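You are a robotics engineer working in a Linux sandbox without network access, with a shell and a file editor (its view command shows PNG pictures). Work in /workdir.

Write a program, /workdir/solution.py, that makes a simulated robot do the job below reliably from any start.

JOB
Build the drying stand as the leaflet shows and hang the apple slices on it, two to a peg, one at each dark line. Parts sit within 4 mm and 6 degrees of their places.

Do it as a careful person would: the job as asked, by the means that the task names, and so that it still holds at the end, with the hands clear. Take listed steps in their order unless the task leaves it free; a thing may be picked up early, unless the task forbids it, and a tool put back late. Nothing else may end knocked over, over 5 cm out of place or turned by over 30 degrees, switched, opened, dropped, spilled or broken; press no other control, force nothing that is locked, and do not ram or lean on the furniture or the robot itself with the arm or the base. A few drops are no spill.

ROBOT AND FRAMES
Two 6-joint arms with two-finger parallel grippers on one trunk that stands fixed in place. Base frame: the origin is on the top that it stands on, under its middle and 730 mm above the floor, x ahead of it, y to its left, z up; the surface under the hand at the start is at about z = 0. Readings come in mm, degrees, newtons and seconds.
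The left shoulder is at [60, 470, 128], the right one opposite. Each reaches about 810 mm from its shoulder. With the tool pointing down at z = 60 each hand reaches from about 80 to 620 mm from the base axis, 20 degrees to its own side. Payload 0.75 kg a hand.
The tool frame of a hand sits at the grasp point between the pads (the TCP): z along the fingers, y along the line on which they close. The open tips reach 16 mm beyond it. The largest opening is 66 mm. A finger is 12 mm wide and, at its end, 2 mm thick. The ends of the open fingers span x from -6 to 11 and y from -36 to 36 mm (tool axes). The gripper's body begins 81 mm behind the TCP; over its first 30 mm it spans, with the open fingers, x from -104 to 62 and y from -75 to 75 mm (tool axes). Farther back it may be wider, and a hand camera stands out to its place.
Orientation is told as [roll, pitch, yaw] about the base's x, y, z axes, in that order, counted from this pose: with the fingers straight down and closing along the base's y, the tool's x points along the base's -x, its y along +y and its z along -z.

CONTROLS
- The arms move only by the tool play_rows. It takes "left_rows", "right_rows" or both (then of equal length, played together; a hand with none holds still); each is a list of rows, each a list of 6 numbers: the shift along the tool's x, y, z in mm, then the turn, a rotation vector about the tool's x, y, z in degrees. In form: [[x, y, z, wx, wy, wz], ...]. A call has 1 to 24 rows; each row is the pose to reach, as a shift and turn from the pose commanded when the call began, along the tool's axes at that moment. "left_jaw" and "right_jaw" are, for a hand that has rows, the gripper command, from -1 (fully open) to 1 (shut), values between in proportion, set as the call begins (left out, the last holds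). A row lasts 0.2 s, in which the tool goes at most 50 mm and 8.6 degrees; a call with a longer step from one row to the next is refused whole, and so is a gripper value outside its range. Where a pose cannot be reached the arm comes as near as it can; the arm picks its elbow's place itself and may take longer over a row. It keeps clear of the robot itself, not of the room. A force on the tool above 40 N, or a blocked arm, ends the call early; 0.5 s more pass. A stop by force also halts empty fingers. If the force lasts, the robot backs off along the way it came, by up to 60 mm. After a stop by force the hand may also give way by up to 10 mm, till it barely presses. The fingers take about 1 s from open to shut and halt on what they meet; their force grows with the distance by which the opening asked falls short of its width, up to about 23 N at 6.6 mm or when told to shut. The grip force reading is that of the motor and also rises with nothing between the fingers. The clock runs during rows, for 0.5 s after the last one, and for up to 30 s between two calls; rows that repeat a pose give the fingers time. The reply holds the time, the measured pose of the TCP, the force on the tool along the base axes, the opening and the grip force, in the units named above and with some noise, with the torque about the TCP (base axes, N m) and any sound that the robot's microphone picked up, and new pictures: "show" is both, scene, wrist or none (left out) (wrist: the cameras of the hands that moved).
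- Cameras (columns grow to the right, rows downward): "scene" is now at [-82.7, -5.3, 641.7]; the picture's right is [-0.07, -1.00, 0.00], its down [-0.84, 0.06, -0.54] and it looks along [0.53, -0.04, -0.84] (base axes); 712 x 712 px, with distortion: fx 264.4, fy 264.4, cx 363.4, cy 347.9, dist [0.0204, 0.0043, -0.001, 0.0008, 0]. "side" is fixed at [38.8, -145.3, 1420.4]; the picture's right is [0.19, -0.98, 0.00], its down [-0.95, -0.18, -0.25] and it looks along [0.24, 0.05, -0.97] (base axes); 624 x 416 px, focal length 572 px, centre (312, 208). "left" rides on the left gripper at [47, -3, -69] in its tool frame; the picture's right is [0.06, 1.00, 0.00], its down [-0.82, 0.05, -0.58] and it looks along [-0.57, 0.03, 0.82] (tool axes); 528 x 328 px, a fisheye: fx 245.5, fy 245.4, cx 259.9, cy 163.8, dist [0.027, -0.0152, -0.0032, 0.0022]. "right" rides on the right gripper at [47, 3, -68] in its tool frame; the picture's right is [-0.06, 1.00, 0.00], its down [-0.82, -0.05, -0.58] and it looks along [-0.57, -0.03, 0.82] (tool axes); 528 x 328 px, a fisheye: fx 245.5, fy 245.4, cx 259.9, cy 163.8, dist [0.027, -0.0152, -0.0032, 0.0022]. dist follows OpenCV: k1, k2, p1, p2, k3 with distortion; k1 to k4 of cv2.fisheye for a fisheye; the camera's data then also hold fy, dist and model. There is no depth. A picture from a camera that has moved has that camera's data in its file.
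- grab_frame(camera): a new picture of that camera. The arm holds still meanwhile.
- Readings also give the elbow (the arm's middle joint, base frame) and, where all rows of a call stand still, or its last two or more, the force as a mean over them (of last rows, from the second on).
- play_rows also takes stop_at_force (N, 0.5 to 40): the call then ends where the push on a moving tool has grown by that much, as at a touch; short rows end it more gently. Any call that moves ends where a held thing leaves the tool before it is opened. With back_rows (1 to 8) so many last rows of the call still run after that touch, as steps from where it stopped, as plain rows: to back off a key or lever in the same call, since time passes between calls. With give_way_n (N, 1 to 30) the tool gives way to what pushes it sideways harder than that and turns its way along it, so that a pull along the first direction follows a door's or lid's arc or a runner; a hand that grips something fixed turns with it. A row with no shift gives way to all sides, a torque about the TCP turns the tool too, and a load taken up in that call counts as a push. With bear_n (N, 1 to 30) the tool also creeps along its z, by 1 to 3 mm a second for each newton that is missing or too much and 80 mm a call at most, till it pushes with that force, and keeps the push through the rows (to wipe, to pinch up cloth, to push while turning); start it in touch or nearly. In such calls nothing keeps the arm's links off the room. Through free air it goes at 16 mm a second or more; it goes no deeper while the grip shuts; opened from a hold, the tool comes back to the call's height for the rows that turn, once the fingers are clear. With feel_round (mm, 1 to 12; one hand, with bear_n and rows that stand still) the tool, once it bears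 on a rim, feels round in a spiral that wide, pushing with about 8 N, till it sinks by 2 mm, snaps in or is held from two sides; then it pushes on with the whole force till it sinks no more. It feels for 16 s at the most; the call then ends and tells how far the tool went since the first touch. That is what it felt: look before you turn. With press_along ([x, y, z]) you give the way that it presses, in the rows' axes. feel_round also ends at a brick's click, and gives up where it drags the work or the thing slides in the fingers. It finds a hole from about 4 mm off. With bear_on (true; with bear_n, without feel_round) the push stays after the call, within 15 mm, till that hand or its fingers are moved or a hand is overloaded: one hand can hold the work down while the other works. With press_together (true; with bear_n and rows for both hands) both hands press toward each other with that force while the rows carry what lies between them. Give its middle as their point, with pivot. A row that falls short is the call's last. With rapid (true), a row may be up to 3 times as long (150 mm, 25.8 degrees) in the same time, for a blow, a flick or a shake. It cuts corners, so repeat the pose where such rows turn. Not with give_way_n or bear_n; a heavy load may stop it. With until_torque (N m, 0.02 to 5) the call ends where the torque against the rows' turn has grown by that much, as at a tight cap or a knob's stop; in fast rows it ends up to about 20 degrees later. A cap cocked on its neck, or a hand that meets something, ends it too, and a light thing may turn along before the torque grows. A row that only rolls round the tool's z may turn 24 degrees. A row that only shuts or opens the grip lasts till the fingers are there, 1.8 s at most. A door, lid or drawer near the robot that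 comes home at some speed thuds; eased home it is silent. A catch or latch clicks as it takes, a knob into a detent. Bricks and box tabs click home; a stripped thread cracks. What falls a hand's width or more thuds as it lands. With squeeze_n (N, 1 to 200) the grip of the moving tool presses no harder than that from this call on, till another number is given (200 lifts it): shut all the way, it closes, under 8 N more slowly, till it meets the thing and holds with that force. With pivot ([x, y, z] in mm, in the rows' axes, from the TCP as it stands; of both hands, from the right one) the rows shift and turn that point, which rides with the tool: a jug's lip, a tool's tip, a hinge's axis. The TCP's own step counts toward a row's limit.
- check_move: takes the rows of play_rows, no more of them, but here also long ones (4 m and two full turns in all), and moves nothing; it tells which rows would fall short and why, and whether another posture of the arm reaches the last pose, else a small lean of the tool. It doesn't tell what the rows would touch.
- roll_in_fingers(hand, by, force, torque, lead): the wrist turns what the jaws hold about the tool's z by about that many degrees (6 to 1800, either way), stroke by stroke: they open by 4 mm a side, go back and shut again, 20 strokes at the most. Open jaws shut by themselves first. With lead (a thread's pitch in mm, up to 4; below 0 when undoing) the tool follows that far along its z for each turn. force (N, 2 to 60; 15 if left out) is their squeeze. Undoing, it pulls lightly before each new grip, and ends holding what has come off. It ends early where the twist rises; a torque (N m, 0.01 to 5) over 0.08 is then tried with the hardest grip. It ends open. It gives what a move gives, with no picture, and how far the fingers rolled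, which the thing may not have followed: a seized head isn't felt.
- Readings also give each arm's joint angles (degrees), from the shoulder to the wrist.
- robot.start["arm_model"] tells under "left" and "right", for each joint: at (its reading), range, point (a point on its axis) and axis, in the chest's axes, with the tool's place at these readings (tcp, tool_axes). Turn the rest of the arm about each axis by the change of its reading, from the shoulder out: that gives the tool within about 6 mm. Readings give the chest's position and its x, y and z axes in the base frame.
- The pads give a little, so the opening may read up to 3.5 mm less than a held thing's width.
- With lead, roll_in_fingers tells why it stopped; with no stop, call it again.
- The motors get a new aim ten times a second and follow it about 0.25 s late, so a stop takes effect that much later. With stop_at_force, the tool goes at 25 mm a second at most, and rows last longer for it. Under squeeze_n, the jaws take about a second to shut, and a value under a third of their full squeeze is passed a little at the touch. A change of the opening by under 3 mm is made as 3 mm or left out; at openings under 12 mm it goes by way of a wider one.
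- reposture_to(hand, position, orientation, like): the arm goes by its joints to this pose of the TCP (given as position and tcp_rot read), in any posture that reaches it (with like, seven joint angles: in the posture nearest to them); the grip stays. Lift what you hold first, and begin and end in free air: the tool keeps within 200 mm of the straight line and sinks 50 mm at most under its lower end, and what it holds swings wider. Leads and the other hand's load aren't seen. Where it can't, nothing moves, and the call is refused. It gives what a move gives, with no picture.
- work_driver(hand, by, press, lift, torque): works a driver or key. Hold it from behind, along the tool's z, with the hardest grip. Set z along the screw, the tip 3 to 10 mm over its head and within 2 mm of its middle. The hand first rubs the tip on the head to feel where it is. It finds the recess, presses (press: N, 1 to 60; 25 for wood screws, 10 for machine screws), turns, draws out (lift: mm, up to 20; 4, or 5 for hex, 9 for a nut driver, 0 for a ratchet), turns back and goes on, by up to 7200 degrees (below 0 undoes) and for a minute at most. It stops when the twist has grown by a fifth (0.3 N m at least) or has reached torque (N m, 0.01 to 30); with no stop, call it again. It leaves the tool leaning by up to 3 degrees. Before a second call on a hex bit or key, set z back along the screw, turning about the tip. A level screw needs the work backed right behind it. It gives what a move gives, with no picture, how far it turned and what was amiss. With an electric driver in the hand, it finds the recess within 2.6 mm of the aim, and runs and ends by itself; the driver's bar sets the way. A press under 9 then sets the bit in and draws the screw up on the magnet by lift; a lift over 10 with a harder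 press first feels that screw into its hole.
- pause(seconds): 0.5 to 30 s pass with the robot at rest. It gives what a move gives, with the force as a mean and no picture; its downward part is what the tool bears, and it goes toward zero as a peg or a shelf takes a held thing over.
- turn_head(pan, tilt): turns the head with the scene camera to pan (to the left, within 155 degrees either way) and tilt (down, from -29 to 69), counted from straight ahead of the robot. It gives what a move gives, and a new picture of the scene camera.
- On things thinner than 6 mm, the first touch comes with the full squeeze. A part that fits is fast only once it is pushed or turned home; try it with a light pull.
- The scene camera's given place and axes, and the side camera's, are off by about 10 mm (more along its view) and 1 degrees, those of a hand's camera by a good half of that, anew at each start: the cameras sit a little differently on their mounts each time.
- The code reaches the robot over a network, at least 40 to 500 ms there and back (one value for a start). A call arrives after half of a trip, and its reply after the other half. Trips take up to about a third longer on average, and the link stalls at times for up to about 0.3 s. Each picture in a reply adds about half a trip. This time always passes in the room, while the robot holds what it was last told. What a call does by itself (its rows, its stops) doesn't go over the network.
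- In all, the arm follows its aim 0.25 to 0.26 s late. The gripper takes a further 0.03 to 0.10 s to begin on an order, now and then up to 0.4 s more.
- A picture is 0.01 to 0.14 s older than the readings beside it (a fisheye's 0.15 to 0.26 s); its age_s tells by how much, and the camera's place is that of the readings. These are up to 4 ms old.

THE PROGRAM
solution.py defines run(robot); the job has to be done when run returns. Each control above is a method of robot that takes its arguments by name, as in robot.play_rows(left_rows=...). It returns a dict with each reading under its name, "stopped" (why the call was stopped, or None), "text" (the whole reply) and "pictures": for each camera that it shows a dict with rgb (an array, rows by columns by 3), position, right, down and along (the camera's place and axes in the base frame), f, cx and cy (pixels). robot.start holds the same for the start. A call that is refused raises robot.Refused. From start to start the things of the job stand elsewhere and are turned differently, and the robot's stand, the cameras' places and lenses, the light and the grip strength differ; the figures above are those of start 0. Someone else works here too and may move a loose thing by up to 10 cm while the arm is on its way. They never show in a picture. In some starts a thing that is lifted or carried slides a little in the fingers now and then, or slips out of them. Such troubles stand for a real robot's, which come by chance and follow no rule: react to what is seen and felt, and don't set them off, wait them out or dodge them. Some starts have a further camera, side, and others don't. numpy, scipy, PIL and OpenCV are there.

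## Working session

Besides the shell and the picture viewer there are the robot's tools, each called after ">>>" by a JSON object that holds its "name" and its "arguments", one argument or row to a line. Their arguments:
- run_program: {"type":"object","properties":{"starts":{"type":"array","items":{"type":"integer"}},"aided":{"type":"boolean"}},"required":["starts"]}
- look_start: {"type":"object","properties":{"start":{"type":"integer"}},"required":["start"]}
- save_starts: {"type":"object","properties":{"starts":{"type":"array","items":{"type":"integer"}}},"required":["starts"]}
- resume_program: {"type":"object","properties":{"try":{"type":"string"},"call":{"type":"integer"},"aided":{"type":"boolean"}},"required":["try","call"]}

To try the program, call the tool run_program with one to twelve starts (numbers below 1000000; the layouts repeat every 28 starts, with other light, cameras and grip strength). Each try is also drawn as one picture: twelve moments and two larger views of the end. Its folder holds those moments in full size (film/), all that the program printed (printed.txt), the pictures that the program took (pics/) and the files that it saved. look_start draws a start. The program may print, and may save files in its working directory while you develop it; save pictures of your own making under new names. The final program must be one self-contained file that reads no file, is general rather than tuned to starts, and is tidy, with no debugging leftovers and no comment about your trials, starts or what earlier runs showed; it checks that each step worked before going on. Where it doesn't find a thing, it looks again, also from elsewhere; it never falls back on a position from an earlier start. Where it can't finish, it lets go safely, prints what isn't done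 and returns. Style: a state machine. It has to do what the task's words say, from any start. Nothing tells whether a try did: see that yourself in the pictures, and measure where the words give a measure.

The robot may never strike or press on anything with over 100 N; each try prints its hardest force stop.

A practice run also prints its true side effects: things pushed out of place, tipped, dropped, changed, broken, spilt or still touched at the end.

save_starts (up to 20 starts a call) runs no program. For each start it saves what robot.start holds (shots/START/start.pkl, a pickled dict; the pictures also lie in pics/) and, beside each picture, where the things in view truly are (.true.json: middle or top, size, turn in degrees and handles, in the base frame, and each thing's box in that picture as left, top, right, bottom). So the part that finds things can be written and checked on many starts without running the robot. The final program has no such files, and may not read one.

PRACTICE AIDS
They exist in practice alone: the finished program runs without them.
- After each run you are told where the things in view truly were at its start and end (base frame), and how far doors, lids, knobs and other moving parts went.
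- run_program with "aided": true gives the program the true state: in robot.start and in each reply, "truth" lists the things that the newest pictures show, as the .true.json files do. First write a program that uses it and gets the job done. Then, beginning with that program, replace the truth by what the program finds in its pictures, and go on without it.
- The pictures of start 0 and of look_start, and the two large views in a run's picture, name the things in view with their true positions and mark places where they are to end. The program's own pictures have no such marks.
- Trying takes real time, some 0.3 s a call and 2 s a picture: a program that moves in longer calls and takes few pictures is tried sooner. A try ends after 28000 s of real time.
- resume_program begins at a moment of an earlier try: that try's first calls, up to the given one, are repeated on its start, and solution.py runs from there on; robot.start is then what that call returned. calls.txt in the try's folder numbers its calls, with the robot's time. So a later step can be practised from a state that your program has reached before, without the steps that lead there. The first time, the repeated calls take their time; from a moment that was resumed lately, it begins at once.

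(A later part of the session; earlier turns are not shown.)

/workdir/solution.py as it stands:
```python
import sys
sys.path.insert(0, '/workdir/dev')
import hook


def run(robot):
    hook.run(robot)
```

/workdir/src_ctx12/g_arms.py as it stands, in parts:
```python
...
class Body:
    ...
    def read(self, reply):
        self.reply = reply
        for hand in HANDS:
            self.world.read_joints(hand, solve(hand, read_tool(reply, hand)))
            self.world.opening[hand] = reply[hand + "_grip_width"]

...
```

View /workdir/v/a.png

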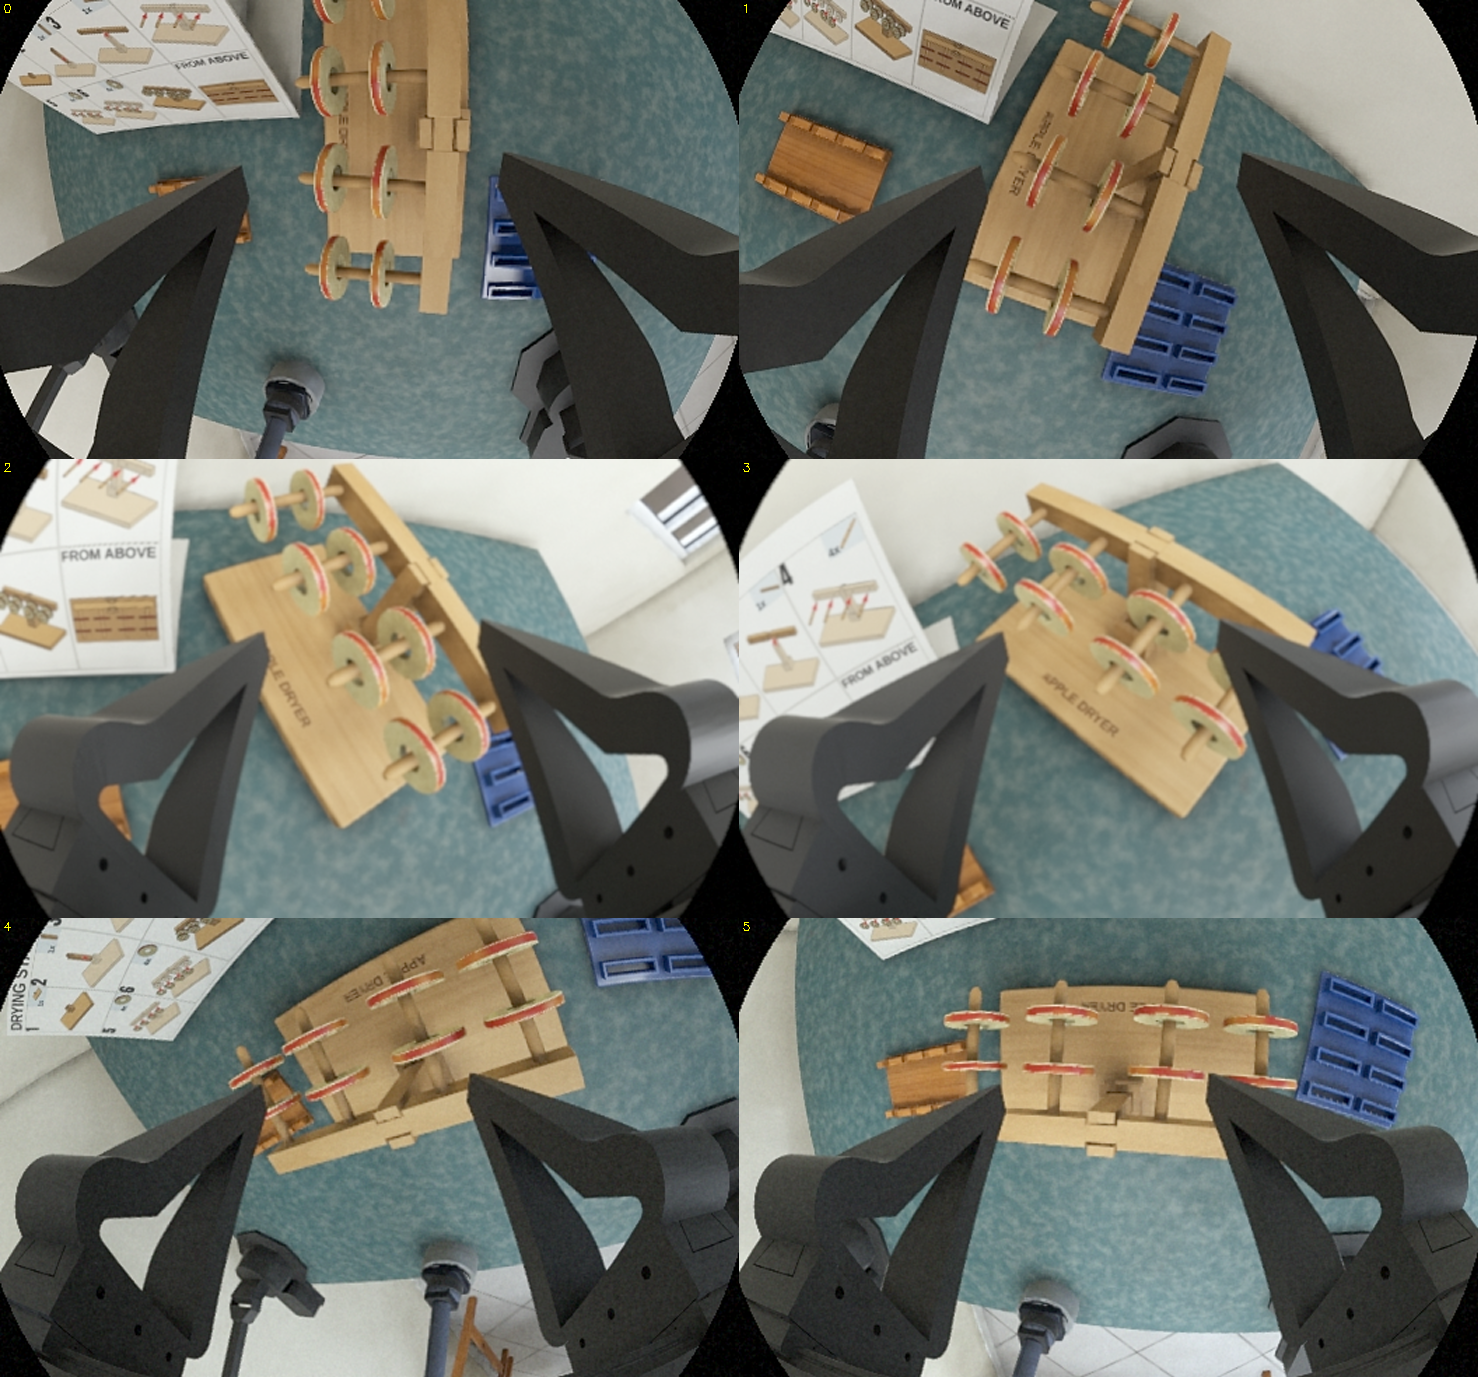

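```bash
cd /workdir; sed -n 1,20p src/b_shapes.py; sed -n '/^def mast_shape/,/^def rest_shape/p' src/b_shapes.py; cat dev/exp4.py | head -80
```

```text
from a_geometry import *

# ---------------------------------------------------------------- the shapes of the things

TABLE, WOOD, SHADE, BROWN, FLESH, PEEL, BLUE, WHITE, BLACK = range(9)
# For each colour: log(red / green), log(blue / green), and 0.4 log(brightness / the table's).
TINTS = np.array([(-0.27, -0.02, 0), (0.21, -0.44, 0.2), (0.25, -0.45, -0.2), (0.5, -0.68, 0), (0.03, -0.33, 0.16),
                  (0.7, -0.4, 0), (-0.5, 0.65, -0.25), (0, 0, 0.36), (0, 0, -0.36)], np.float32)

BOARD_TOP, SOCKET_TOP, SOCKET_Y = 25, 58, 55
MAST_HEIGHT, FORK_FLOOR = 145, 115
HOLES = (-125, -45, 45, 125)
PEG_RADIUS, PEG_LENGTH, TENON, DARK_LINES = 5.5, 112, 22, (36, 82)
SLICE_RADIUS, CORE_RADIUS, SLICE_HALF = 31.2, 11.3, 4
REST_SLOTS = (-63, -21, 21, 63)
RACK_SLOTS = tuple(itertools.product((-40, 40), (-66, -22, 22, 66)))


class Shape:
    """A thing's solids, and points along the edges that a picture may show of them.
def mast_shape():
    """The origin is under the mast; the fork is open along x. Its prongs taper, and are chamfered on the inside."""
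    shape, x, y, chamfer, tip = Shape(WOOD), (-12, 12), (-18, 18), MAST_HEIGHT - 3, 10.9
    shape.box(x, y, (0, FORK_FLOOR))
    shape.rectangle(x, y, 0)
    shape.posts(x, y, (0, FORK_FLOOR))
    shape.posts(x, (-7.4, 7.4), (FORK_FLOOR, chamfer))
    for side in (-1, 1):
        shape.box(x, (side * 7.4, side * 9), (FORK_FLOOR - 1, chamfer))
        for half, height in ((11.8, 10), (11.45, 20), (11.1, 30)):
            shape.box((-half, half), (side * 8.8, side * 18), (FORK_FLOOR - 1, FORK_FLOOR + height))
        shape.rectangle((-tip, tip), (side * 8.8, side * 18), MAST_HEIGHT)
        shape.line((side * 12, -7.4, FORK_FLOOR), (side * 12, 7.4, FORK_FLOOR))
        for face in y:
            shape.line((side * 12, face, FORK_FLOOR), (side * tip, face, MAST_HEIGHT))
    return shape.finish()


def bar_shape():
    """The origin is in the middle of the waist; the holes run along y."""
    shape, y, z = Shape(WOOD), (-12, 12), (-15, 15)
    shape.box((-14, 14), (-7, 7), z)
    for side in (-1, 1):
        shape.box((side * 12.5, side * 150), y, z)
        shape.posts((side * 12.5, side * 150), y, z)
        for height in z:
            shape.line((-12.5, side * 7, height), (12.5, side * 7, height))
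            shape.line((side * 150, -12, height), (side * 150, 12, height))
            for face in (-1, 1):
                shape.line((side * 12.5, face * 12, height), (side * 150, face * 12, height))
                shape.line((side * 12.5, face * 7, height), (side * 12.5, face * 12, height))
        for x in HOLES:
            shape.ring((x, side * 12, 0), 4.1, hollow=True)
    return shape.finish()


def peg_shape():
    """The origin is in the shoulder; the tenon points to +y."""
    shape = Shape(WOOD)
    shape.rods = [(5 - PEG_LENGTH, 0, PEG_RADIUS, 0), (-PEG_LENGTH, 0, 3, 0), (-1, TENON - 3, 4, 0), (0, TENON, 2, 0)]
    shape.flanks((-PEG_LENGTH, 5 - PEG_LENGTH), (3, PEG_RADIUS))
    shape.flanks((5 - PEG_LENGTH, 0), (PEG_RADIUS, PEG_RADIUS))
    shape.flanks((0, TENON - 3), (4, 4))
    shape.flanks((TENON - 3, TENON), (4, 2))
    for y, radius in ((-PEG_LENGTH, 3), (0, PEG_RADIUS), (TENON, 2)):
        shape.ring((0, y, 0), radius)
    for line in DARK_LINES:
        shape.band(-line, 0.9, PEG_RADIUS, SHADE)
    return shape.finish()


def slice_shape():
    shape = Shape(FLESH)
    shape.rods = [(-SLICE_HALF, SLICE_HALF, SLICE_RADIUS, CORE_RADIUS)]
    shape.flanks((-SLICE_HALF, SLICE_HALF), (SLICE_RADIUS, SLICE_RADIUS), PEEL)
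    shape.band(0, 2.75, SLICE_RADIUS, PEEL)
    for side in (-1, 1):
        for radius in (SLICE_RADIUS, CORE_RADIUS):
            shape.ring((0, side * SLICE_HALF, 0), radius, outward=(0, side, 0))
    return shape.finish()


def rest_shape():
"""does a firm push lock a joint?"""
import hook,numpy as np,i_job as J
from i_job import *
done=set()
def say(job,tag):
    r=job.body.reply;h=job.hand
    hook.P('EXP',tag,'F',r[h+'_wrist_force'],'other',r[OTHER[h]+'_wrist_force'],'heard',r.get('heard'),'stopped',r['stopped'])
def test(job):
    body,world,hand,pl=job.body,job.world,job.hand,job.place
    say(job,pl.kind+' start')
    if pl.kind=='peg':
        o=OTHER[hand];foot=world.pose('foot');x=-np.sign(pl.seat[0,3])*90
        point=carry(foot,[(x,-62,BOARD_TOP)])[0]
        body.grip(o,0)
        tools=frame(position=point)@ATTITUDES@shift(z=-16)
        c=rate(Space(world,o,0),(shift(z=40)@tools)[:,None],(15,))+8*(1+tools[:,2,2])
        t=tools[c.argmin()];hook.P('EXP hold cost',c.min())
        body.travel(o,shift(z=40)@t);body.settle(o,shift(z=10)@t)
        f0=body.reply[o+'_wrist_force'][2]
        for d in range(0,40,3):
            body.slide(o,shift(z=-d)@t,4,False);say(job,'hold %d'%d)
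            if abs(body.reply[o+'_wrist_force'][2]-f0)>24: break
    f0=np.array(body.reply[hand+'_wrist_force'])
    tool=job.aim(0);way=world.pose(job.base)[:3,:3]@pl.out
    for d in range(3,40,3):
        body.slide(hand,shift(*-way*d)@tool,3,False);say(job,'push %d'%d)
        if abs(np.array(body.reply[hand+'_wrist_force'])@way)>(28 if pl.kind!='peg' else 24): break
    hook.P('EXP pushed, out',job.gauge())
    body.slide(hand,tool,3,False);say(job,'eased')
    hook.P('EXP eased, out',job.gauge())
    for d in (4,8,12):
        body.slide(hand,shift(*way*d)@tool,3,False);say(job,'pull %d'%d)
        hook.P('EXP pulled',d,'out',job.gauge(),'foot z',world.pose('foot')[2,3])
    job.stalls=0;job.state=State.PUSH
def stop(job):
    if job.state==State.RELEASE and job.place.kind not in done:
        done.add(job.place.kind);test(job)
        return job.place.kind=='peg'
```

```bash
cd /workdir; cat dev/build.py; python dev/build.py; wc -l solution.py; python -c "import ast;ast.parse(open('solution.py').read())"; python -m pyflakes solution.py 2>&1 | head; awk 'length>125' solution.py | wc -l; grep -n "open(\|pickle\|DEBUG\|import" solution.py; sed -n 1,40p solution.py; cp solution.py dev/built_037.py
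```

```text
"""python dev/build.py [out]: joins src/a..i into one file"""
import glob,re,sys
text=''
for f in sorted(glob.glob('/workdir/src/[a-z]_*.py')):
    s=re.sub(r'\Afrom \w_\w+ import \*\n\n','\n\n',open(f).read())
    text+=s
open(sys.argv[1] if len(sys.argv)>1 else '/workdir/solution.py','w').write(text)
compile(text,'s','exec');print(len(text.splitlines()),'lines')
2335 lines
2335 solution.py
python3.13: No module named pyflakes
0
7:import collections
8:import enum
9:import functools
10:import itertools
12:import cv2
13:import numpy as np
14:from scipy.optimize import nnls
15:from scipy.sparse.csgraph import dijkstra
16:from scipy.spatial import cKDTree
17:from scipy.spatial.transform import Rotation
"""Builds the apple drying stand and hangs the slices on it.

Lengths are in mm, angles in radians unless named otherwise, poses are 4x4 matrices.
The cameras match edge models of the parts; a Kalman filter turns the matches into the poses
of the parts and the errors of the arms and cameras; a state machine plans and makes the moves.
"""
import collections
import enum
import functools
import itertools

import cv2
import numpy as np
from scipy.optimize import nnls
from scipy.sparse.csgraph import dijkstra
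from scipy.spatial import cKDTree
from scipy.spatial.transform import Rotation

# ---------------------------------------------------------------- geometry

X, Y, Z = 0, 1, 2
DEG = np.pi / 180
RANDOM = np.random.default_rng(1)


def frame(rotation=np.eye(3), position=(0, 0, 0)):
    rotation, position = np.asarray(rotation, float), np.asarray(position, float)
    pose = np.zeros(np.broadcast_shapes(rotation.shape[:-2], position.shape[:-1]) + (4, 4))
    pose[..., :3, :3], pose[..., :3, 3], pose[..., 3, 3] = rotation, position, 1
    return pose


def shift(x=0, y=0, z=0):
    return frame(position=np.stack(np.broadcast_arrays(x, y, z), -1))


def turn(axis, angle):
    pose = np.zeros(np.shape(angle) + (4, 4)) + np.eye(4)
    a, b = (axis + 1) % 3, (axis + 2) % 3
    pose[..., a, a] = pose[..., b, b] = np.cos(angle)
```

>>> {"name": "run_program", "arguments": {
  "starts": [139,141,142,143,144,145,146,147,148,149,152,153]
}}

```text
start 139: the program ran to its end; ended at 1035 s after 541 calls; force stops 0; side effects: none; picture: runs/037_start139/film.png
truly, at the start (base frame, mm): drying stand foot middle [307.0, -44.0, 29.0], turned -90.0 degrees; forked mast middle [56.0, 111.0, 73.0], turned 135.0 degrees; cross bar middle [111.0, -81.0, 15.0], turned -105.0 degrees; drying peg middle [265.0, 297.0, 27.0], turned -125.0 degrees; cored apple slice middle [226.0, -366.0, 38.0], turned -75.0 degrees; cored apple slice middle [247.0, -443.0, 38.0], turned -75.0 degrees; drying peg middle [240.0, 261.0, 27.0], turned -125.0 degrees; cored apple slice middle [269.0, -354.0, 38.0], turned -75.0 degrees; cored apple slice middle [290.0, -431.0, 38.0], turned -75.0 degrees; drying peg middle [217.0, 228.0, 27.0], turned -125.0 degrees; cored apple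 slice middle [311.0, -343.0, 38.0], turned -75.0 degrees; cored apple slice middle [332.0, -420.0, 38.0], turned -75.0 degrees; drying peg middle [192.0, 194.0, 27.0], turned -125.0 degrees; cored apple slice middle [354.0, -331.0, 38.0], turned -75.0 degrees; cored apple slice middle [375.0, -408.0, 38.0], turned -75.0 degrees; slice rack middle [301.0, -387.0, 12.0], turned -75.0 degrees
truly, at the end (base frame, mm): drying stand foot middle [307.0, -44.0, 29.0], turned -90.0 degrees; forked mast middle [360.0, -44.0, 97.0], turned 90.0 degrees; cross bar middle [358.0, -44.0, 155.0], turned 90.0 degrees; drying peg middle [302.0, -168.0, 148.0], turned 90.0 degrees; cored apple slice middle [311.0, 80.0, 143.0], turned -84.0 degrees; cored apple slice middle [310.0, -88.0, 143.0], turned 103.0 degrees; drying peg middle [301.0, -89.0, 148.0], turned -95.0 degrees; cored apple slice middle [310.0, 0.0, 143.0], turned 93.0 degrees; cored apple slice middle [311.0, -169.0, 143.0], turned 92.0 degrees; drying peg middle [301.0, 0.0, 148.0], turned -94.0 degrees; cored apple slice middle [267.0, 80.0, 138.0], turned 97.0 degrees; cored apple slice middle [267.0, -88.0, 138.0], turned 91.0 degrees; drying peg middle [301.0, 81.0, 148.0], turned -99.0 degrees; cored apple slice middle [263.0, -1.0, 138.0], turned 92.0 degrees; cored apple slice middle [265.0, -168.0, 138.0], turned 91.0 degrees; slice rack middle [299.0, -387.0, 12.0], turned -75.0 degrees
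The stand is built and all slices hang at their lines.

start 141: the program ran to its end; ended at 1142 s after 566 calls; force stops 0; side effects: none; picture: runs/037_start141/film.png
truly, at the start (base frame, mm): drying stand foot middle [461.0, -122.0, 29.0], turned -97.0 degrees; forked mast middle [141.0, 21.0, 73.0], turned 158.0 degrees; cross bar middle [267.0, -101.0, 15.0], turned 112.0 degrees; drying peg middle [445.0, 216.0, 27.0], turned -116.0 degrees; cored apple slice middle [299.0, -366.0, 38.0], turned -102.0 degrees; cored apple slice middle [283.0, -444.0, 38.0], turned -102.0 degrees; drying peg middle [426.0, 177.0, 27.0], turned -116.0 degrees; cored apple slice middle [342.0, -375.0, 38.0], turned -102.0 degrees; cored apple slice middle [326.0, -453.0, 38.0], turned -102.0 degrees; drying peg middle [408.0, 140.0, 27.0], turned -116.0 degrees; cored apple slice middle [385.0, -384.0, 38.0], turned -102.0 degrees; cored apple slice middle [369.0, -462.0, 38.0], turned -102.0 degrees; drying peg middle [390.0, 103.0, 27.0], turned -116.0 degrees; cored apple slice middle [428.0, -393.0, 38.0], turned -102.0 degrees; cored apple slice middle [412.0, -471.0, 38.0], turned -102.0 degrees; peg rest middle [408.0, 163.0, 14.0], turned -116.0 degrees
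truly, at the end (base frame, mm): drying stand foot middle [461.0, -122.0, 29.0], turned -97.0 degrees; forked mast middle [514.0, -128.0, 97.0], turned 83.0 degrees; cross bar middle [512.0, -128.0, 155.0], turned 83.0 degrees; drying peg middle [441.0, -245.0, 148.0], turned 81.0 degrees; cored apple slice middle [479.0, 2.0, 143.0], turned 106.0 degrees; cored apple slice middle [458.0, -169.0, 143.0], turned 86.0 degrees; drying peg middle [450.0, -167.0, 148.0], turned 85.0 degrees; cored apple slice middle [471.0, -81.0, 143.0], turned 93.0 degrees; cored apple slice middle [450.0, -247.0, 143.0], turned 85.0 degrees; drying peg middle [461.0, -79.0, 148.0], turned -104.0 degrees; cored apple slice middle [434.0, 5.0, 138.0], turned -94.0 degrees; cored apple slice middle [414.0, -163.0, 138.0], turned -99.0 degrees; drying peg middle [470.0, 2.0, 148.0], turned -100.0 degrees; cored apple slice middle [423.0, -75.0, 138.0], turned -94.0 degrees; cored apple slice middle [405.0, -239.0, 138.0], turned -100.0 degrees; slice rack middle [354.0, -418.0, 12.0], turned -102.0 degrees
The stand is built and all slices hang at their lines.

start 142: the program ran to its end; ended at 1082 s after 537 calls; force stops 0; side effects: none; picture: runs/037_start142/film.png
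truly, at the start (base frame, mm): drying stand foot middle [476.0, -133.0, 29.0], turned -176.0 degrees; forked mast middle [125.0, -63.0, 73.0], turned -44.0 degrees; cross bar middle [111.0, -272.0, 15.0], turned -39.0 degrees; drying peg middle [346.0, 179.0, 27.0], turned -123.0 degrees; cored apple slice middle [310.0, -298.0, 38.0], turned -107.0 degrees; cored apple slice middle [287.0, -375.0, 38.0], turned -107.0 degrees; drying peg middle [322.0, 142.0, 27.0], turned -123.0 degrees; cored apple slice middle [352.0, -311.0, 38.0], turned -107.0 degrees; cored apple slice middle [329.0, -388.0, 38.0], turned -107.0 degrees; drying peg middle [300.0, 108.0, 27.0], turned -123.0 degrees; cored apple slice middle [394.0, -324.0, 38.0], turned -107.0 degrees; cored apple slice middle [371.0, -401.0, 38.0], turned -107.0 degrees; drying peg middle [278.0, 73.0, 27.0], turned -123.0 degrees; cored apple slice middle [436.0, -337.0, 38.0], turned -107.0 degrees; cored apple slice middle [413.0, -414.0, 38.0], turned -107.0 degrees; peg rest middle [303.0, 130.0, 14.0], turned -123.0 degrees
truly, at the end (base frame, mm): drying stand foot middle [476.0, -133.0, 29.0], turned -176.0 degrees; forked mast middle [479.0, -186.0, 97.0], turned -176.0 degrees; cross bar middle [479.0, -185.0, 155.0], turned 4.0 degrees; drying peg middle [352.0, -136.0, 148.0], turned 178.0 degrees; cored apple slice middle [352.0, -146.0, 143.0], turned 5.0 degrees; cored apple slice middle [429.0, -137.0, 143.0], turned 16.0 degrees; drying peg middle [428.0, -131.0, 148.0], turned -173.0 degrees; cored apple slice middle [423.0, -95.0, 138.0], turned 12.0 degrees; cored apple slice middle [602.0, -127.0, 143.0], turned 19.0 degrees; drying peg middle [520.0, -124.0, 148.0], turned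 -177.0 degrees; cored apple slice middle [350.0, -100.0, 138.0], turned -178.0 degrees; cored apple slice middle [520.0, -134.0, 143.0], turned -174.0 degrees; drying peg middle [601.0, -120.0, 148.0], turned -178.0 degrees; cored apple slice middle [516.0, -88.0, 138.0], turned 12.0 degrees; cored apple slice middle [599.0, -84.0, 138.0], turned 12.0 degrees; slice rack middle [362.0, -356.0, 12.0], turned -107.0 degrees
The stand is built and all slices hang at their lines.

start 143: the program ran to its end; ended at 1115 s after 581 calls; force stops 0; side effects: none; picture: runs/037_start143/film.png
truly, at the start (base frame, mm): drying stand foot middle [479.0, -190.0, 29.0], turned 3.0 degrees; forked mast middle [261.0, 34.0, 73.0], turned 120.0 degrees; cross bar middle [120.0, -219.0, 15.0], turned 82.0 degrees; drying peg middle [345.0, 267.0, 27.0], turned -80.0 degrees; cored apple slice middle [245.0, -406.0, 38.0], turned -75.0 degrees; cored apple slice middle [266.0, -484.0, 38.0], turned -75.0 degrees; drying peg middle [353.0, 224.0, 27.0], turned -80.0 degrees; cored apple slice middle [287.0, -395.0, 38.0], turned -75.0 degrees; cored apple slice middle [308.0, -472.0, 38.0], turned -75.0 degrees; drying peg middle [360.0, 184.0, 27.0], turned -80.0 degrees; cored apple slice middle [330.0, -384.0, 38.0], turned -75.0 degrees; cored apple slice middle [351.0, -461.0, 38.0], turned -75.0 degrees; drying peg middle [367.0, 143.0, 27.0], turned -80.0 degrees; cored apple slice middle [372.0, -372.0, 38.0], turned -75.0 degrees; cored apple slice middle [393.0, -450.0, 38.0], turned -75.0 degrees; leaflet middle [582.0, 235.0, 133.0], turned -92.0 degrees
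truly, at the end (base frame, mm): drying stand foot middle [479.0, -190.0, 29.0], turned 3.0 degrees; forked mast middle [476.0, -137.0, 97.0], turned 3.0 degrees; cross bar middle [476.0, -139.0, 155.0], turned -177.0 degrees; drying peg middle [355.0, -202.0, 148.0], turned -178.0 degrees; cored apple slice middle [435.0, -188.0, 143.0], turned 177.0 degrees; cored apple slice middle [604.0, -182.0, 143.0], turned -123.0 degrees; drying peg middle [435.0, -198.0, 148.0], turned -175.0 degrees; cored apple slice middle [355.0, -192.0, 143.0], turned 2.0 degrees; cored apple slice middle [521.0, -185.0, 143.0], turned -5.0 degrees; drying peg middle [522.0, -194.0, 148.0], turned 177.0 degrees; cored apple slice middle [436.0, -234.0, 138.0], turned 3.0 degrees; cored apple slice middle [606.0, -229.0, 137.0], turned -4.0 degrees; drying peg middle [604.0, -192.0, 148.0], turned -7.0 degrees; cored apple slice middle [356.0, -238.0, 138.0], turned 1.0 degrees; cored apple slice middle [523.0, -229.0, 138.0], turned -3.0 degrees; slice rack middle [317.0, -428.0, 12.0], turned -75.0 degrees
The stand is built and all slices hang at their lines.

start 144: the program ran to its end; ended at 1089 s after 544 calls; force stops 0; side effects: none; picture: runs/037_start144/film.png
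truly, at the start (base frame, mm): drying stand foot middle [467.0, -132.0, 29.0], turned -2.0 degrees; forked mast middle [226.0, 223.0, 73.0], turned -19.0 degrees; cross bar middle [159.0, -98.0, 15.0], turned 71.0 degrees; drying peg middle [321.0, 165.0, 27.0], turned -86.0 degrees; cored apple slice middle [358.0, -296.0, 38.0], turned -94.0 degrees; cored apple slice middle [353.0, -376.0, 38.0], turned -94.0 degrees; drying peg middle [323.0, 122.0, 27.0], turned -86.0 degrees; cored apple slice middle [402.0, -299.0, 38.0], turned -94.0 degrees; cored apple slice middle [397.0, -379.0, 38.0], turned -94.0 degrees; drying peg middle [326.0, 81.0, 27.0], turned -86.0 degrees; cored apple slice middle [446.0, -302.0, 38.0], turned -94.0 degrees; cored apple slice middle [441.0, -382.0, 38.0], turned -94.0 degrees; drying peg middle [329.0, 39.0, 27.0], turned -86.0 degrees; cored apple slice middle [490.0, -305.0, 38.0], turned -94.0 degrees; cored apple slice middle [485.0, -385.0, 38.0], turned -94.0 degrees; peg rest middle [315.0, 101.0, 14.0], turned -86.0 degrees
truly, at the end (base frame, mm): drying stand foot middle [467.0, -132.0, 29.0], turned -2.0 degrees; forked mast middle [469.0, -78.0, 97.0], turned -2.0 degrees; cross bar middle [469.0, -80.0, 155.0], turned 178.0 degrees; drying peg middle [343.0, -133.0, 148.0], turned -6.0 degrees; cored apple slice middle [594.0, -135.0, 143.0], turned 172.0 degrees; cored apple slice middle [419.0, -127.0, 143.0], turned 174.0 degrees; drying peg middle [420.0, -135.0, 148.0], turned -9.0 degrees; cored apple slice middle [512.0, -130.0, 143.0], turned -10.0 degrees; cored apple slice middle [343.0, -124.0, 143.0], turned -3.0 degrees; drying peg middle [510.0, -139.0, 148.0], turned -8.0 degrees; cored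 apple slice middle [592.0, -181.0, 138.0], turned 176.0 degrees; cored apple slice middle [417.0, -172.0, 138.0], turned -9.0 degrees; drying peg middle [593.0, -142.0, 148.0], turned -11.0 degrees; cored apple slice middle [509.0, -175.0, 138.0], turned 174.0 degrees; cored apple slice middle [342.0, -170.0, 138.0], turned -3.0 degrees; slice rack middle [421.0, -341.0, 12.0], turned -94.0 degrees
The stand is built and all slices hang at their lines.

start 145: the program ran to its end; ended at 1371 s after 554 calls; force stops 0; side effects: none; picture: runs/037_start145/film.png
truly, at the start (base frame, mm): drying stand foot middle [413.0, -188.0, 29.0], turned -179.0 degrees; forked mast middle [309.0, 42.0, 73.0], turned -89.0 degrees; cross bar middle [175.0, -134.0, 15.0], turned -75.0 degrees; drying peg middle [312.0, 245.0, 27.0], turned -55.0 degrees; cored apple slice middle [237.0, -429.0, 38.0], turned -53.0 degrees; cored apple slice middle [285.0, -494.0, 38.0], turned -53.0 degrees; drying peg middle [336.0, 209.0, 27.0], turned -55.0 degrees; cored apple slice middle [273.0, -403.0, 38.0], turned -53.0 degrees; cored apple slice middle [320.0, -467.0, 38.0], turned -53.0 degrees; drying peg middle [360.0, 176.0, 27.0], turned -55.0 degrees; cored apple slice middle [308.0, -377.0, 38.0], turned -53.0 degrees; cored apple slice middle [356.0, -441.0, 38.0], turned -53.0 degrees; drying peg middle [383.0, 142.0, 27.0], turned -55.0 degrees; cored apple slice middle [343.0, -350.0, 38.0], turned -53.0 degrees; cored apple slice middle [391.0, -414.0, 38.0], turned -53.0 degrees; peg rest middle [340.0, 187.0, 14.0], turned -55.0 degrees
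truly, at the end (base frame, mm): drying stand foot middle [413.0, -188.0, 29.0], turned -179.0 degrees; forked mast middle [413.0, -241.0, 97.0], turned -179.0 degrees; cross bar middle [413.0, -239.0, 155.0], turned -179.0 degrees; drying peg middle [286.0, -184.0, 148.0], turned -176.0 degrees; cored apple slice middle [369.0, -193.0, 143.0], turned 172.0 degrees; cored apple slice middle [286.0, -194.0, 143.0], turned 177.0 degrees; drying peg middle [369.0, -183.0, 148.0], turned -152.0 degrees; cored apple slice middle [535.0, -188.0, 143.0], turned 26.0 degrees; cored apple slice middle [456.0, -191.0, 143.0], turned 9.0 degrees; drying peg middle [456.0, -181.0, 148.0], turned -176.0 degrees; cored apple slice middle [371.0, -147.0, 138.0], turned -179.0 degrees; cored apple slice middle [535.0, -143.0, 138.0], turned 25.0 degrees; drying peg middle [536.0, -179.0, 148.0], turned -173.0 degrees; cored apple slice middle [283.0, -147.0, 138.0], turned -179.0 degrees; cored apple slice middle [454.0, -144.0, 138.0], turned -176.0 degrees; slice rack middle [313.0, -423.0, 12.0], turned -53.0 degrees
The stand is built and all slices hang at their lines.

start 146: the program ran to its end; ended at 2670 s after 819 calls; force stops 0; side effects: none; picture: runs/037_start146/film.png
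truly, at the start (base frame, mm): drying stand foot middle [444.0, -126.0, 29.0], turned -84.0 degrees; forked mast middle [198.0, -37.0, 73.0], turned 137.0 degrees; cross bar middle [276.0, -271.0, 15.0], turned 85.0 degrees; drying peg middle [424.0, 249.0, 27.0], turned -105.0 degrees; cored apple slice middle [441.0, -377.0, 38.0], turned -100.0 degrees; cored apple slice middle [428.0, -456.0, 38.0], turned -100.0 degrees; drying peg middle [412.0, 206.0, 27.0], turned -105.0 degrees; cored apple slice middle [485.0, -384.0, 38.0], turned -100.0 degrees; cored apple slice middle [471.0, -463.0, 38.0], turned -100.0 degrees; drying peg middle [402.0, 167.0, 27.0], turned -105.0 degrees; cored apple slice middle [528.0, -392.0, 38.0], turned -100.0 degrees; cored apple slice middle [515.0, -470.0, 38.0], turned -100.0 degrees; drying peg middle [391.0, 127.0, 27.0], turned -105.0 degrees; cored apple slice middle [572.0, -399.0, 38.0], turned -100.0 degrees; cored apple slice middle [558.0, -478.0, 38.0], turned -100.0 degrees; peg rest middle [398.0, 190.0, 14.0], turned -105.0 degrees
truly, at the end (base frame, mm): drying stand foot middle [444.0, -126.0, 29.0], turned -84.0 degrees; forked mast middle [499.0, -121.0, 97.0], turned 97.0 degrees; cross bar middle [499.0, -121.0, 154.0], turned -81.0 degrees; drying peg middle [461.0, -253.0, 152.0], turned 97.0 degrees; cored apple slice middle [441.0, -377.0, 38.0], turned -100.0 degrees; cored apple slice middle [428.0, -456.0, 38.0], turned -100.0 degrees; drying peg middle [449.0, -172.0, 152.0], turned 96.0 degrees; cored apple slice middle [485.0, -384.0, 38.0], turned -100.0 degrees; cored apple slice middle [471.0, -463.0, 38.0], turned -100.0 degrees; drying peg middle [436.0, -87.0, 152.0], turned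 -83.0 degrees; cored apple slice middle [528.0, -392.0, 38.0], turned -100.0 degrees; cored apple slice middle [515.0, -470.0, 38.0], turned -100.0 degrees; drying peg middle [423.0, -4.0, 152.0], turned -87.0 degrees; cored apple slice middle [572.0, -399.0, 38.0], turned -100.0 degrees; cored apple slice middle [558.0, -478.0, 38.0], turned -100.0 degrees; slice rack middle [500.0, -427.0, 12.0], turned -100.0 degrees
Trouble in CHECK: the mast doesn't show at its place
Trouble in SEEK: the bar is nowhere to be seen
Trouble in SEEK: the peg1 is nowhere to be seen
Trouble in SEEK: the peg1 is nowhere to be seen
Trouble in SEEK: the peg1 is nowhere to be seen
Trouble in SEEK: the peg3 is nowhere to be seen
Trouble in SEEK: the peg3 is nowhere to be seen
Trouble in SEEK: the peg3 is nowhere to be seen
Trouble in SEEK: the peg3 is nowhere to be seen
Trouble in SEEK: the peg3 is nowhere to be seen
Trouble in PICK: no hand can bring a mast to the socket
Not done: socket, fork, hole 1, hole 2, hole 3, hole 4, inner line of peg 3, inner line of peg 1, inner line of peg 4, inner line of peg 2, outer line of peg 3, outer line of peg 1, outer line of peg 4, outer line of peg 2

start 147: the program ran to its end; ended at 1101 s after 554 calls; force stops 0; side effects: none; picture: runs/037_start147/film.png
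truly, at the start (base frame, mm): drying stand foot middle [392.0, -165.0, 29.0], turned 166.0 degrees; forked mast middle [260.0, 261.0, 73.0], turned 73.0 degrees; cross bar middle [138.0, -165.0, 15.0], turned -90.0 degrees; drying peg middle [424.0, 145.0, 27.0], turned -113.0 degrees; cored apple slice middle [419.0, -387.0, 38.0], turned -79.0 degrees; cored apple slice middle [434.0, -466.0, 38.0], turned -79.0 degrees; drying peg middle [407.0, 105.0, 27.0], turned -113.0 degrees; cored apple slice middle [462.0, -379.0, 38.0], turned -79.0 degrees; cored apple slice middle [477.0, -457.0, 38.0], turned -79.0 degrees; drying peg middle [391.0, 68.0, 27.0], turned -113.0 degrees; cored apple slice middle [505.0, -371.0, 38.0], turned -79.0 degrees; cored apple slice middle [520.0, -449.0, 38.0], turned -79.0 degrees; drying peg middle [374.0, 29.0, 27.0], turned -113.0 degrees; cored apple slice middle [548.0, -362.0, 38.0], turned -79.0 degrees; cored apple slice middle [563.0, -441.0, 38.0], turned -79.0 degrees; peg rest middle [389.0, 90.0, 14.0], turned -113.0 degrees
truly, at the end (base frame, mm): drying stand foot middle [392.0, -165.0, 29.0], turned 166.0 degrees; forked mast middle [378.0, -217.0, 97.0], turned -14.0 degrees; cross bar middle [379.0, -215.0, 155.0], turned -14.0 degrees; drying peg middle [273.0, -129.0, 148.0], turned 160.0 degrees; cored apple slice middle [349.0, -159.0, 143.0], turned -11.0 degrees; cored apple slice middle [513.0, -199.0, 143.0], turned 0.0 degrees; drying peg middle [351.0, -149.0, 148.0], turned 165.0 degrees; cored apple slice middle [270.0, -139.0, 143.0], turned -12.0 degrees; cored apple slice middle [431.0, -180.0, 143.0], turned -6.0 degrees; drying peg middle [434.0, -170.0, 148.0], turned 164.0 degrees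; cored apple slice middle [360.0, -114.0, 138.0], turned -10.0 degrees; cored apple slice middle [525.0, -156.0, 138.0], turned 6.0 degrees; drying peg middle [515.0, -190.0, 148.0], turned 163.0 degrees; cored apple slice middle [282.0, -93.0, 138.0], turned 167.0 degrees; cored apple slice middle [442.0, -134.0, 138.0], turned -2.0 degrees; slice rack middle [490.0, -414.0, 12.0], turned -79.0 degrees
Not done: hole 3

start 148: the program ran to its end; ended at 1351 s after 574 calls; force stops 0; side effects: none; picture: runs/037_start148/film.png
truly, at the start (base frame, mm): drying stand foot middle [533.0, -207.0, 29.0], turned -167.0 degrees; forked mast middle [202.0, -94.0, 73.0], turned 135.0 degrees; cross bar middle [298.0, -125.0, 15.0], turned -93.0 degrees; drying peg middle [397.0, 257.0, 27.0], turned -94.0 degrees; cored apple slice middle [260.0, -440.0, 38.0], turned -73.0 degrees; cored apple slice middle [284.0, -517.0, 38.0], turned -73.0 degrees; drying peg middle [394.0, 213.0, 27.0], turned -94.0 degrees; cored apple slice middle [302.0, -427.0, 38.0], turned -73.0 degrees; cored apple slice middle [326.0, -504.0, 38.0], turned -73.0 degrees; drying peg middle [391.0, 173.0, 27.0], turned -94.0 degrees; cored apple slice middle [344.0, -415.0, 38.0], turned -73.0 degrees; cored apple slice middle [368.0, -491.0, 38.0], turned -73.0 degrees; drying peg middle [388.0, 131.0, 27.0], turned -94.0 degrees; cored apple slice middle [387.0, -402.0, 38.0], turned -73.0 degrees; cored apple slice middle [410.0, -478.0, 38.0], turned -73.0 degrees; peg rest middle [383.0, 194.0, 14.0], turned -94.0 degrees
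truly, at the end (base frame, mm): drying stand foot middle [533.0, -207.0, 29.0], turned -167.0 degrees; forked mast middle [545.0, -259.0, 97.0], turned 13.0 degrees; cross bar middle [545.0, -258.0, 155.0], turned -167.0 degrees; drying peg middle [410.0, -230.0, 148.0], turned 14.0 degrees; cored apple slice middle [488.0, -223.0, 143.0], turned 41.0 degrees; cored apple slice middle [654.0, -183.0, 143.0], turned 36.0 degrees; drying peg middle [486.0, -213.0, 148.0], turned 19.0 degrees; cored apple slice middle [413.0, -239.0, 143.0], turned 20.0 degrees; cored apple slice middle [577.0, -200.0, 143.0], turned 38.0 degrees; drying peg middle [575.0, -192.0, 148.0], turned -167.0 degrees; cored apple slice middle [477.0, -176.0, 138.0], turned 21.0 degrees; cored apple slice middle [644.0, -136.0, 138.0], turned 36.0 degrees; drying peg middle [652.0, -174.0, 148.0], turned -164.0 degrees; cored apple slice middle [403.0, -194.0, 138.0], turned 19.0 degrees; cored apple slice middle [565.0, -157.0, 138.0], turned 22.0 degrees; slice rack middle [335.0, -459.0, 12.0], turned -73.0 degrees
The stand is built and all slices hang at their lines.

start 149: the program ran to its end; ended at 1284 s after 594 calls; force stops 0; side effects: none; picture: runs/037_start149/film.png
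truly, at the start (base frame, mm): drying stand foot middle [455.0, -136.0, 29.0], turned -95.0 degrees; forked mast middle [277.0, 116.0, 73.0], turned -81.0 degrees; cross bar middle [151.0, -53.0, 15.0], turned -85.0 degrees; drying peg middle [491.0, 211.0, 27.0], turned -107.0 degrees; cored apple slice middle [458.0, -399.0, 38.0], turned -115.0 degrees; cored apple slice middle [425.0, -471.0, 38.0], turned -115.0 degrees; drying peg middle [478.0, 170.0, 27.0], turned -107.0 degrees; cored apple slice middle [498.0, -417.0, 38.0], turned -115.0 degrees; cored apple slice middle [465.0, -490.0, 38.0], turned -115.0 degrees; drying peg middle [466.0, 131.0, 27.0], turned -107.0 degrees; cored apple slice middle [538.0, -435.0, 38.0], turned -115.0 degrees; cored apple slice middle [505.0, -508.0, 38.0], turned -115.0 degrees; drying peg middle [454.0, 91.0, 27.0], turned -107.0 degrees; cored apple slice middle [578.0, -454.0, 38.0], turned -115.0 degrees; cored apple slice middle [545.0, -526.0, 38.0], turned -115.0 degrees; peg rest middle [463.0, 154.0, 14.0], turned -107.0 degrees
truly, at the end (base frame, mm): drying stand foot middle [455.0, -136.0, 29.0], turned -95.0 degrees; forked mast middle [508.0, -141.0, 97.0], turned -95.0 degrees; cross bar middle [507.0, -141.0, 155.0], turned 85.0 degrees; drying peg middle [439.0, -261.0, 148.0], turned 81.0 degrees; cored apple slice middle [467.0, -15.0, 143.0], turned 96.0 degrees; cored apple slice middle [456.0, -182.0, 143.0], turned 89.0 degrees; drying peg middle [446.0, -181.0, 148.0], turned 86.0 degrees; cored apple slice middle [462.0, -93.0, 143.0], turned 93.0 degrees; cored apple slice middle [449.0, -262.0, 143.0], turned 87.0 degrees; drying peg middle [453.0, -93.0, 148.0], turned -103.0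 degrees; cored apple slice middle [424.0, -13.0, 138.0], turned -90.0 degrees; cored apple slice middle [410.0, -178.0, 138.0], turned -97.0 degrees; drying peg middle [460.0, -14.0, 148.0], turned -97.0 degrees; cored apple slice middle [416.0, -91.0, 138.0], turned 79.0 degrees; cored apple slice middle [403.0, -258.0, 138.0], turned -96.0 degrees; slice rack middle [498.0, -462.0, 12.0], turned -114.0 degrees
Trouble in BRING: the right arm was stopped: stopped in row 9 (right hand): the held thing left the tool; the commanded pose is now the measured one
The stand is built and all slices hang at their lines.

start 152: the program ran to its end; ended at 1131 s after 530 calls; force stops 0; side effects: none; picture: runs/037_start152/film.png
truly, at the start (base frame, mm): drying stand foot middle [315.0, -176.0, 29.0], turned -88.0 degrees; forked mast middle [129.0, -4.0, 73.0], turned 40.0 degrees; cross bar middle [46.0, -124.0, 15.0], turned -164.0 degrees; drying peg middle [366.0, 171.0, 27.0], turned -96.0 degrees; cored apple slice middle [232.0, -400.0, 38.0], turned -105.0 degrees; cored apple slice middle [212.0, -477.0, 38.0], turned -105.0 degrees; drying peg middle [361.0, 127.0, 27.0], turned -96.0 degrees; cored apple slice middle [275.0, -411.0, 38.0], turned -105.0 degrees; cored apple slice middle [254.0, -488.0, 38.0], turned -105.0 degrees; drying peg middle [357.0, 87.0, 27.0], turned -96.0 degrees; cored apple slice middle [317.0, -423.0, 38.0], turned -105.0 degrees; cored apple slice middle [296.0, -500.0, 38.0], turned -105.0 degrees; drying peg middle [353.0, 45.0, 27.0], turned -96.0 degrees; cored apple slice middle [360.0, -434.0, 38.0], turned -105.0 degrees; cored apple slice middle [339.0, -511.0, 38.0], turned -105.0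 degrees; peg rest middle [349.0, 108.0, 14.0], turned -96.0 degrees
truly, at the end (base frame, mm): drying stand foot middle [315.0, -176.0, 29.0], turned -88.0 degrees; forked mast middle [368.0, -174.0, 97.0], turned -88.0 degrees; cross bar middle [366.0, -175.0, 155.0], turned -88.0 degrees; drying peg middle [314.0, -302.0, 148.0], turned 92.0 degrees; cored apple slice middle [315.0, -53.0, 143.0], turned 97.0 degrees; cored apple slice middle [322.0, -223.0, 143.0], turned 94.0 degrees; drying peg middle [311.0, -224.0, 148.0], turned -87.0 degrees; cored apple slice middle [316.0, -133.0, 143.0], turned 95.0 degrees; cored apple slice middle [323.0, -303.0, 143.0], turned 92.0 degrees; drying peg middle [308.0, -133.0, 148.0], turned -91.0 degrees; cored apple slice middle [267.0, -56.0, 138.0], turned 96.0 degrees; cored apple slice middle [274.0, -225.0, 138.0], turned 96.0 degrees; drying peg middle [304.0, -54.0, 148.0], turned -87.0 degrees; cored apple slice middle [270.0, -135.0, 138.0], turned 95.0 degrees; cored apple slice middle [278.0, -303.0, 138.0], turned -89.0 degrees; slice rack middle [284.0, -455.0, 12.0], turned -105.0 degrees
The stand is built and all slices hang at their lines.

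start 153: the program ran to its end; ended at 1140 s after 575 calls; force stops 0; side effects: none; picture: runs/037_start153/film.png
truly, at the start (base frame, mm): drying stand foot middle [353.0, -129.0, 29.0], turned 86.0 degrees; forked mast middle [253.0, 102.0, 73.0], turned 168.0 degrees; cross bar middle [111.0, 2.0, 15.0], turned 99.0 degrees; drying peg middle [427.0, 217.0, 27.0], turned -105.0 degrees; cored apple slice middle [283.0, -485.0, 38.0], turned -58.0 degrees; cored apple slice middle [326.0, -552.0, 38.0], turned -58.0 degrees; drying peg middle [416.0, 175.0, 27.0], turned -105.0 degrees; cored apple slice middle [320.0, -461.0, 38.0], turned -58.0 degrees; cored apple slice middle [363.0, -528.0, 38.0], turned -58.0 degrees; drying peg middle [405.0, 136.0, 27.0], turned -105.0 degrees; cored apple slice middle [358.0, -437.0, 38.0], turned -58.0 degrees; cored apple slice middle [400.0, -505.0, 38.0], turned -58.0 degrees; drying peg middle [394.0, 96.0, 27.0], turned -105.0 degrees; cored apple slice middle [395.0, -414.0, 38.0], turned -58.0 degrees; cored apple slice middle [438.0, -481.0, 38.0], turned -58.0 degrees; peg rest middle [401.0, 159.0, 14.0], turned -105.0 degrees
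truly, at the end (base frame, mm): drying stand foot middle [353.0, -129.0, 29.0], turned 86.0 degrees; forked mast middle [300.0, -126.0, 97.0], turned 86.0 degrees; cross bar middle [302.0, -126.0, 155.0], turned 86.0 degrees; drying peg middle [350.0, -254.0, 148.0], turned -94.0 degrees; cored apple slice middle [345.0, -174.0, 143.0], turned -92.0 degrees; cored apple slice middle [339.0, -253.0, 143.0], turned 86.0 degrees; drying peg middle [355.0, -175.0, 148.0], turned -96.0 degrees; cored apple slice middle [358.0, -7.0, 143.0], turned 78.0 degrees; cored apple slice middle [390.0, -178.0, 138.0], turned 83.0 degrees; drying peg middle [362.0, -85.0, 148.0], turned 91.0 degrees; cored apple slice middle [352.0, -84.0, 143.0], turned -94.0 degrees; cored apple slice middle [385.0, -255.0, 138.0], turned 83.0 degrees; drying peg middle [368.0, -7.0, 148.0], turned 85.0 degrees; cored apple slice middle [405.0, -10.0, 138.0], turned 69.0 degrees; cored apple slice middle [397.0, -88.0, 138.0], turned 79.0 degrees; slice rack middle [360.0, -483.0, 12.0], turned -57.0 degrees
The stand is built and all slices hang at their lines.
```

```bash
cd /workdir; ls runs/037_start146 runs/037_start146/pics | head -30; ls runs/037_start146/pics | wc -l; head -c 1200 runs/037_start146/calls.txt; grep -n "grab_frame\|turn_head" runs/037_start146/calls.txt | head -8 | cut -c1-150
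```

```text
runs/037_start146:
calls.txt
film
film.png
pics
printed.txt
solution.py

runs/037_start146/pics:
000_left.json
000_left.png
000_right.json
000_right.png
000_scene.json
000_scene.png
000_side.json
000_side.png
006_scene.json
006_scene.png
007_scene.json
007_scene.png
010_left.json
010_left.png
013_left.json
013_left.png
016_left.json
016_left.png
020_right.json
020_right.png
023_right.json
622
1 1.7 s reposture_to
2 5.6 s play_rows
3 7.1 s reposture_to
4 10.2 s play_rows
5 11.7 s turn_head
6 12.1 s grab_frame
7 19.4 s play_rows
8 20.5 s play_rows
9 25.9 s play_rows
10 26.9 s play_rows
11 31.2 s play_rows
12 32.2 s play_rows
13 36.2 s play_rows
14 41.1 s play_rows
15 42.1 s play_rows
16 46.3 s play_rows
17 47.3 s play_rows
18 52.6 s play_rows
19 53.7 s play_rows
20 57.8 s play_rows
21 58.8 s play_rows
22 65.0 s play_rows
23 67.1 s play_rows
24 72.7 s play_rows
25 74.1 s play_rows
26 75.1 s play_rows
27 77.8 s play_rows
28 78.8 s play_rows
29 80.5 s play_rows
30 81.9 s play_rows
31 83.4 s play_rows
32 85.7 s play_rows
33 87.5 s play_rows
34 90.2 s play_rows
35 91.2 s play_rows
36 95.8 s play_rows
37 96.8 s play_rows
38 98.7 s play_rows
39 99.7 s play_rows
40 101.3 s play_rows
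41 102.8 s play_rows
42 103.8 s play_rows
43 105.5 s play_rows
44 108.3 s play_rows
45 109.3 s play_rows
46 115.3 s play_rows
47 120.9 s play_rows
48 123.5 s play_rows
49 124.5 s play_rows
50 128.3 s play_rows
51 129.3 s play_rows
52 132.0 s play_rows
53 133.0 s play_rows
54 134.6 s play_rows
55 136.9 s play_rows
56 139.7 s play_rows
57 140.7 s play_rows
58 143.2 s play_rows
59 147.9 s play_rows
60 145:5 11.7 s turn_head
6:6 12.1 s grab_frame
291:291 682.6 s grab_frame
292:292 683.7 s grab_frame
308:308 761.4 s grab_frame
347:347 922.0 s turn_head
352:352 932.7 s grab_frame
353:353 933.7 s grab_frame
```

View /workdir/runs/037_start146/film.png

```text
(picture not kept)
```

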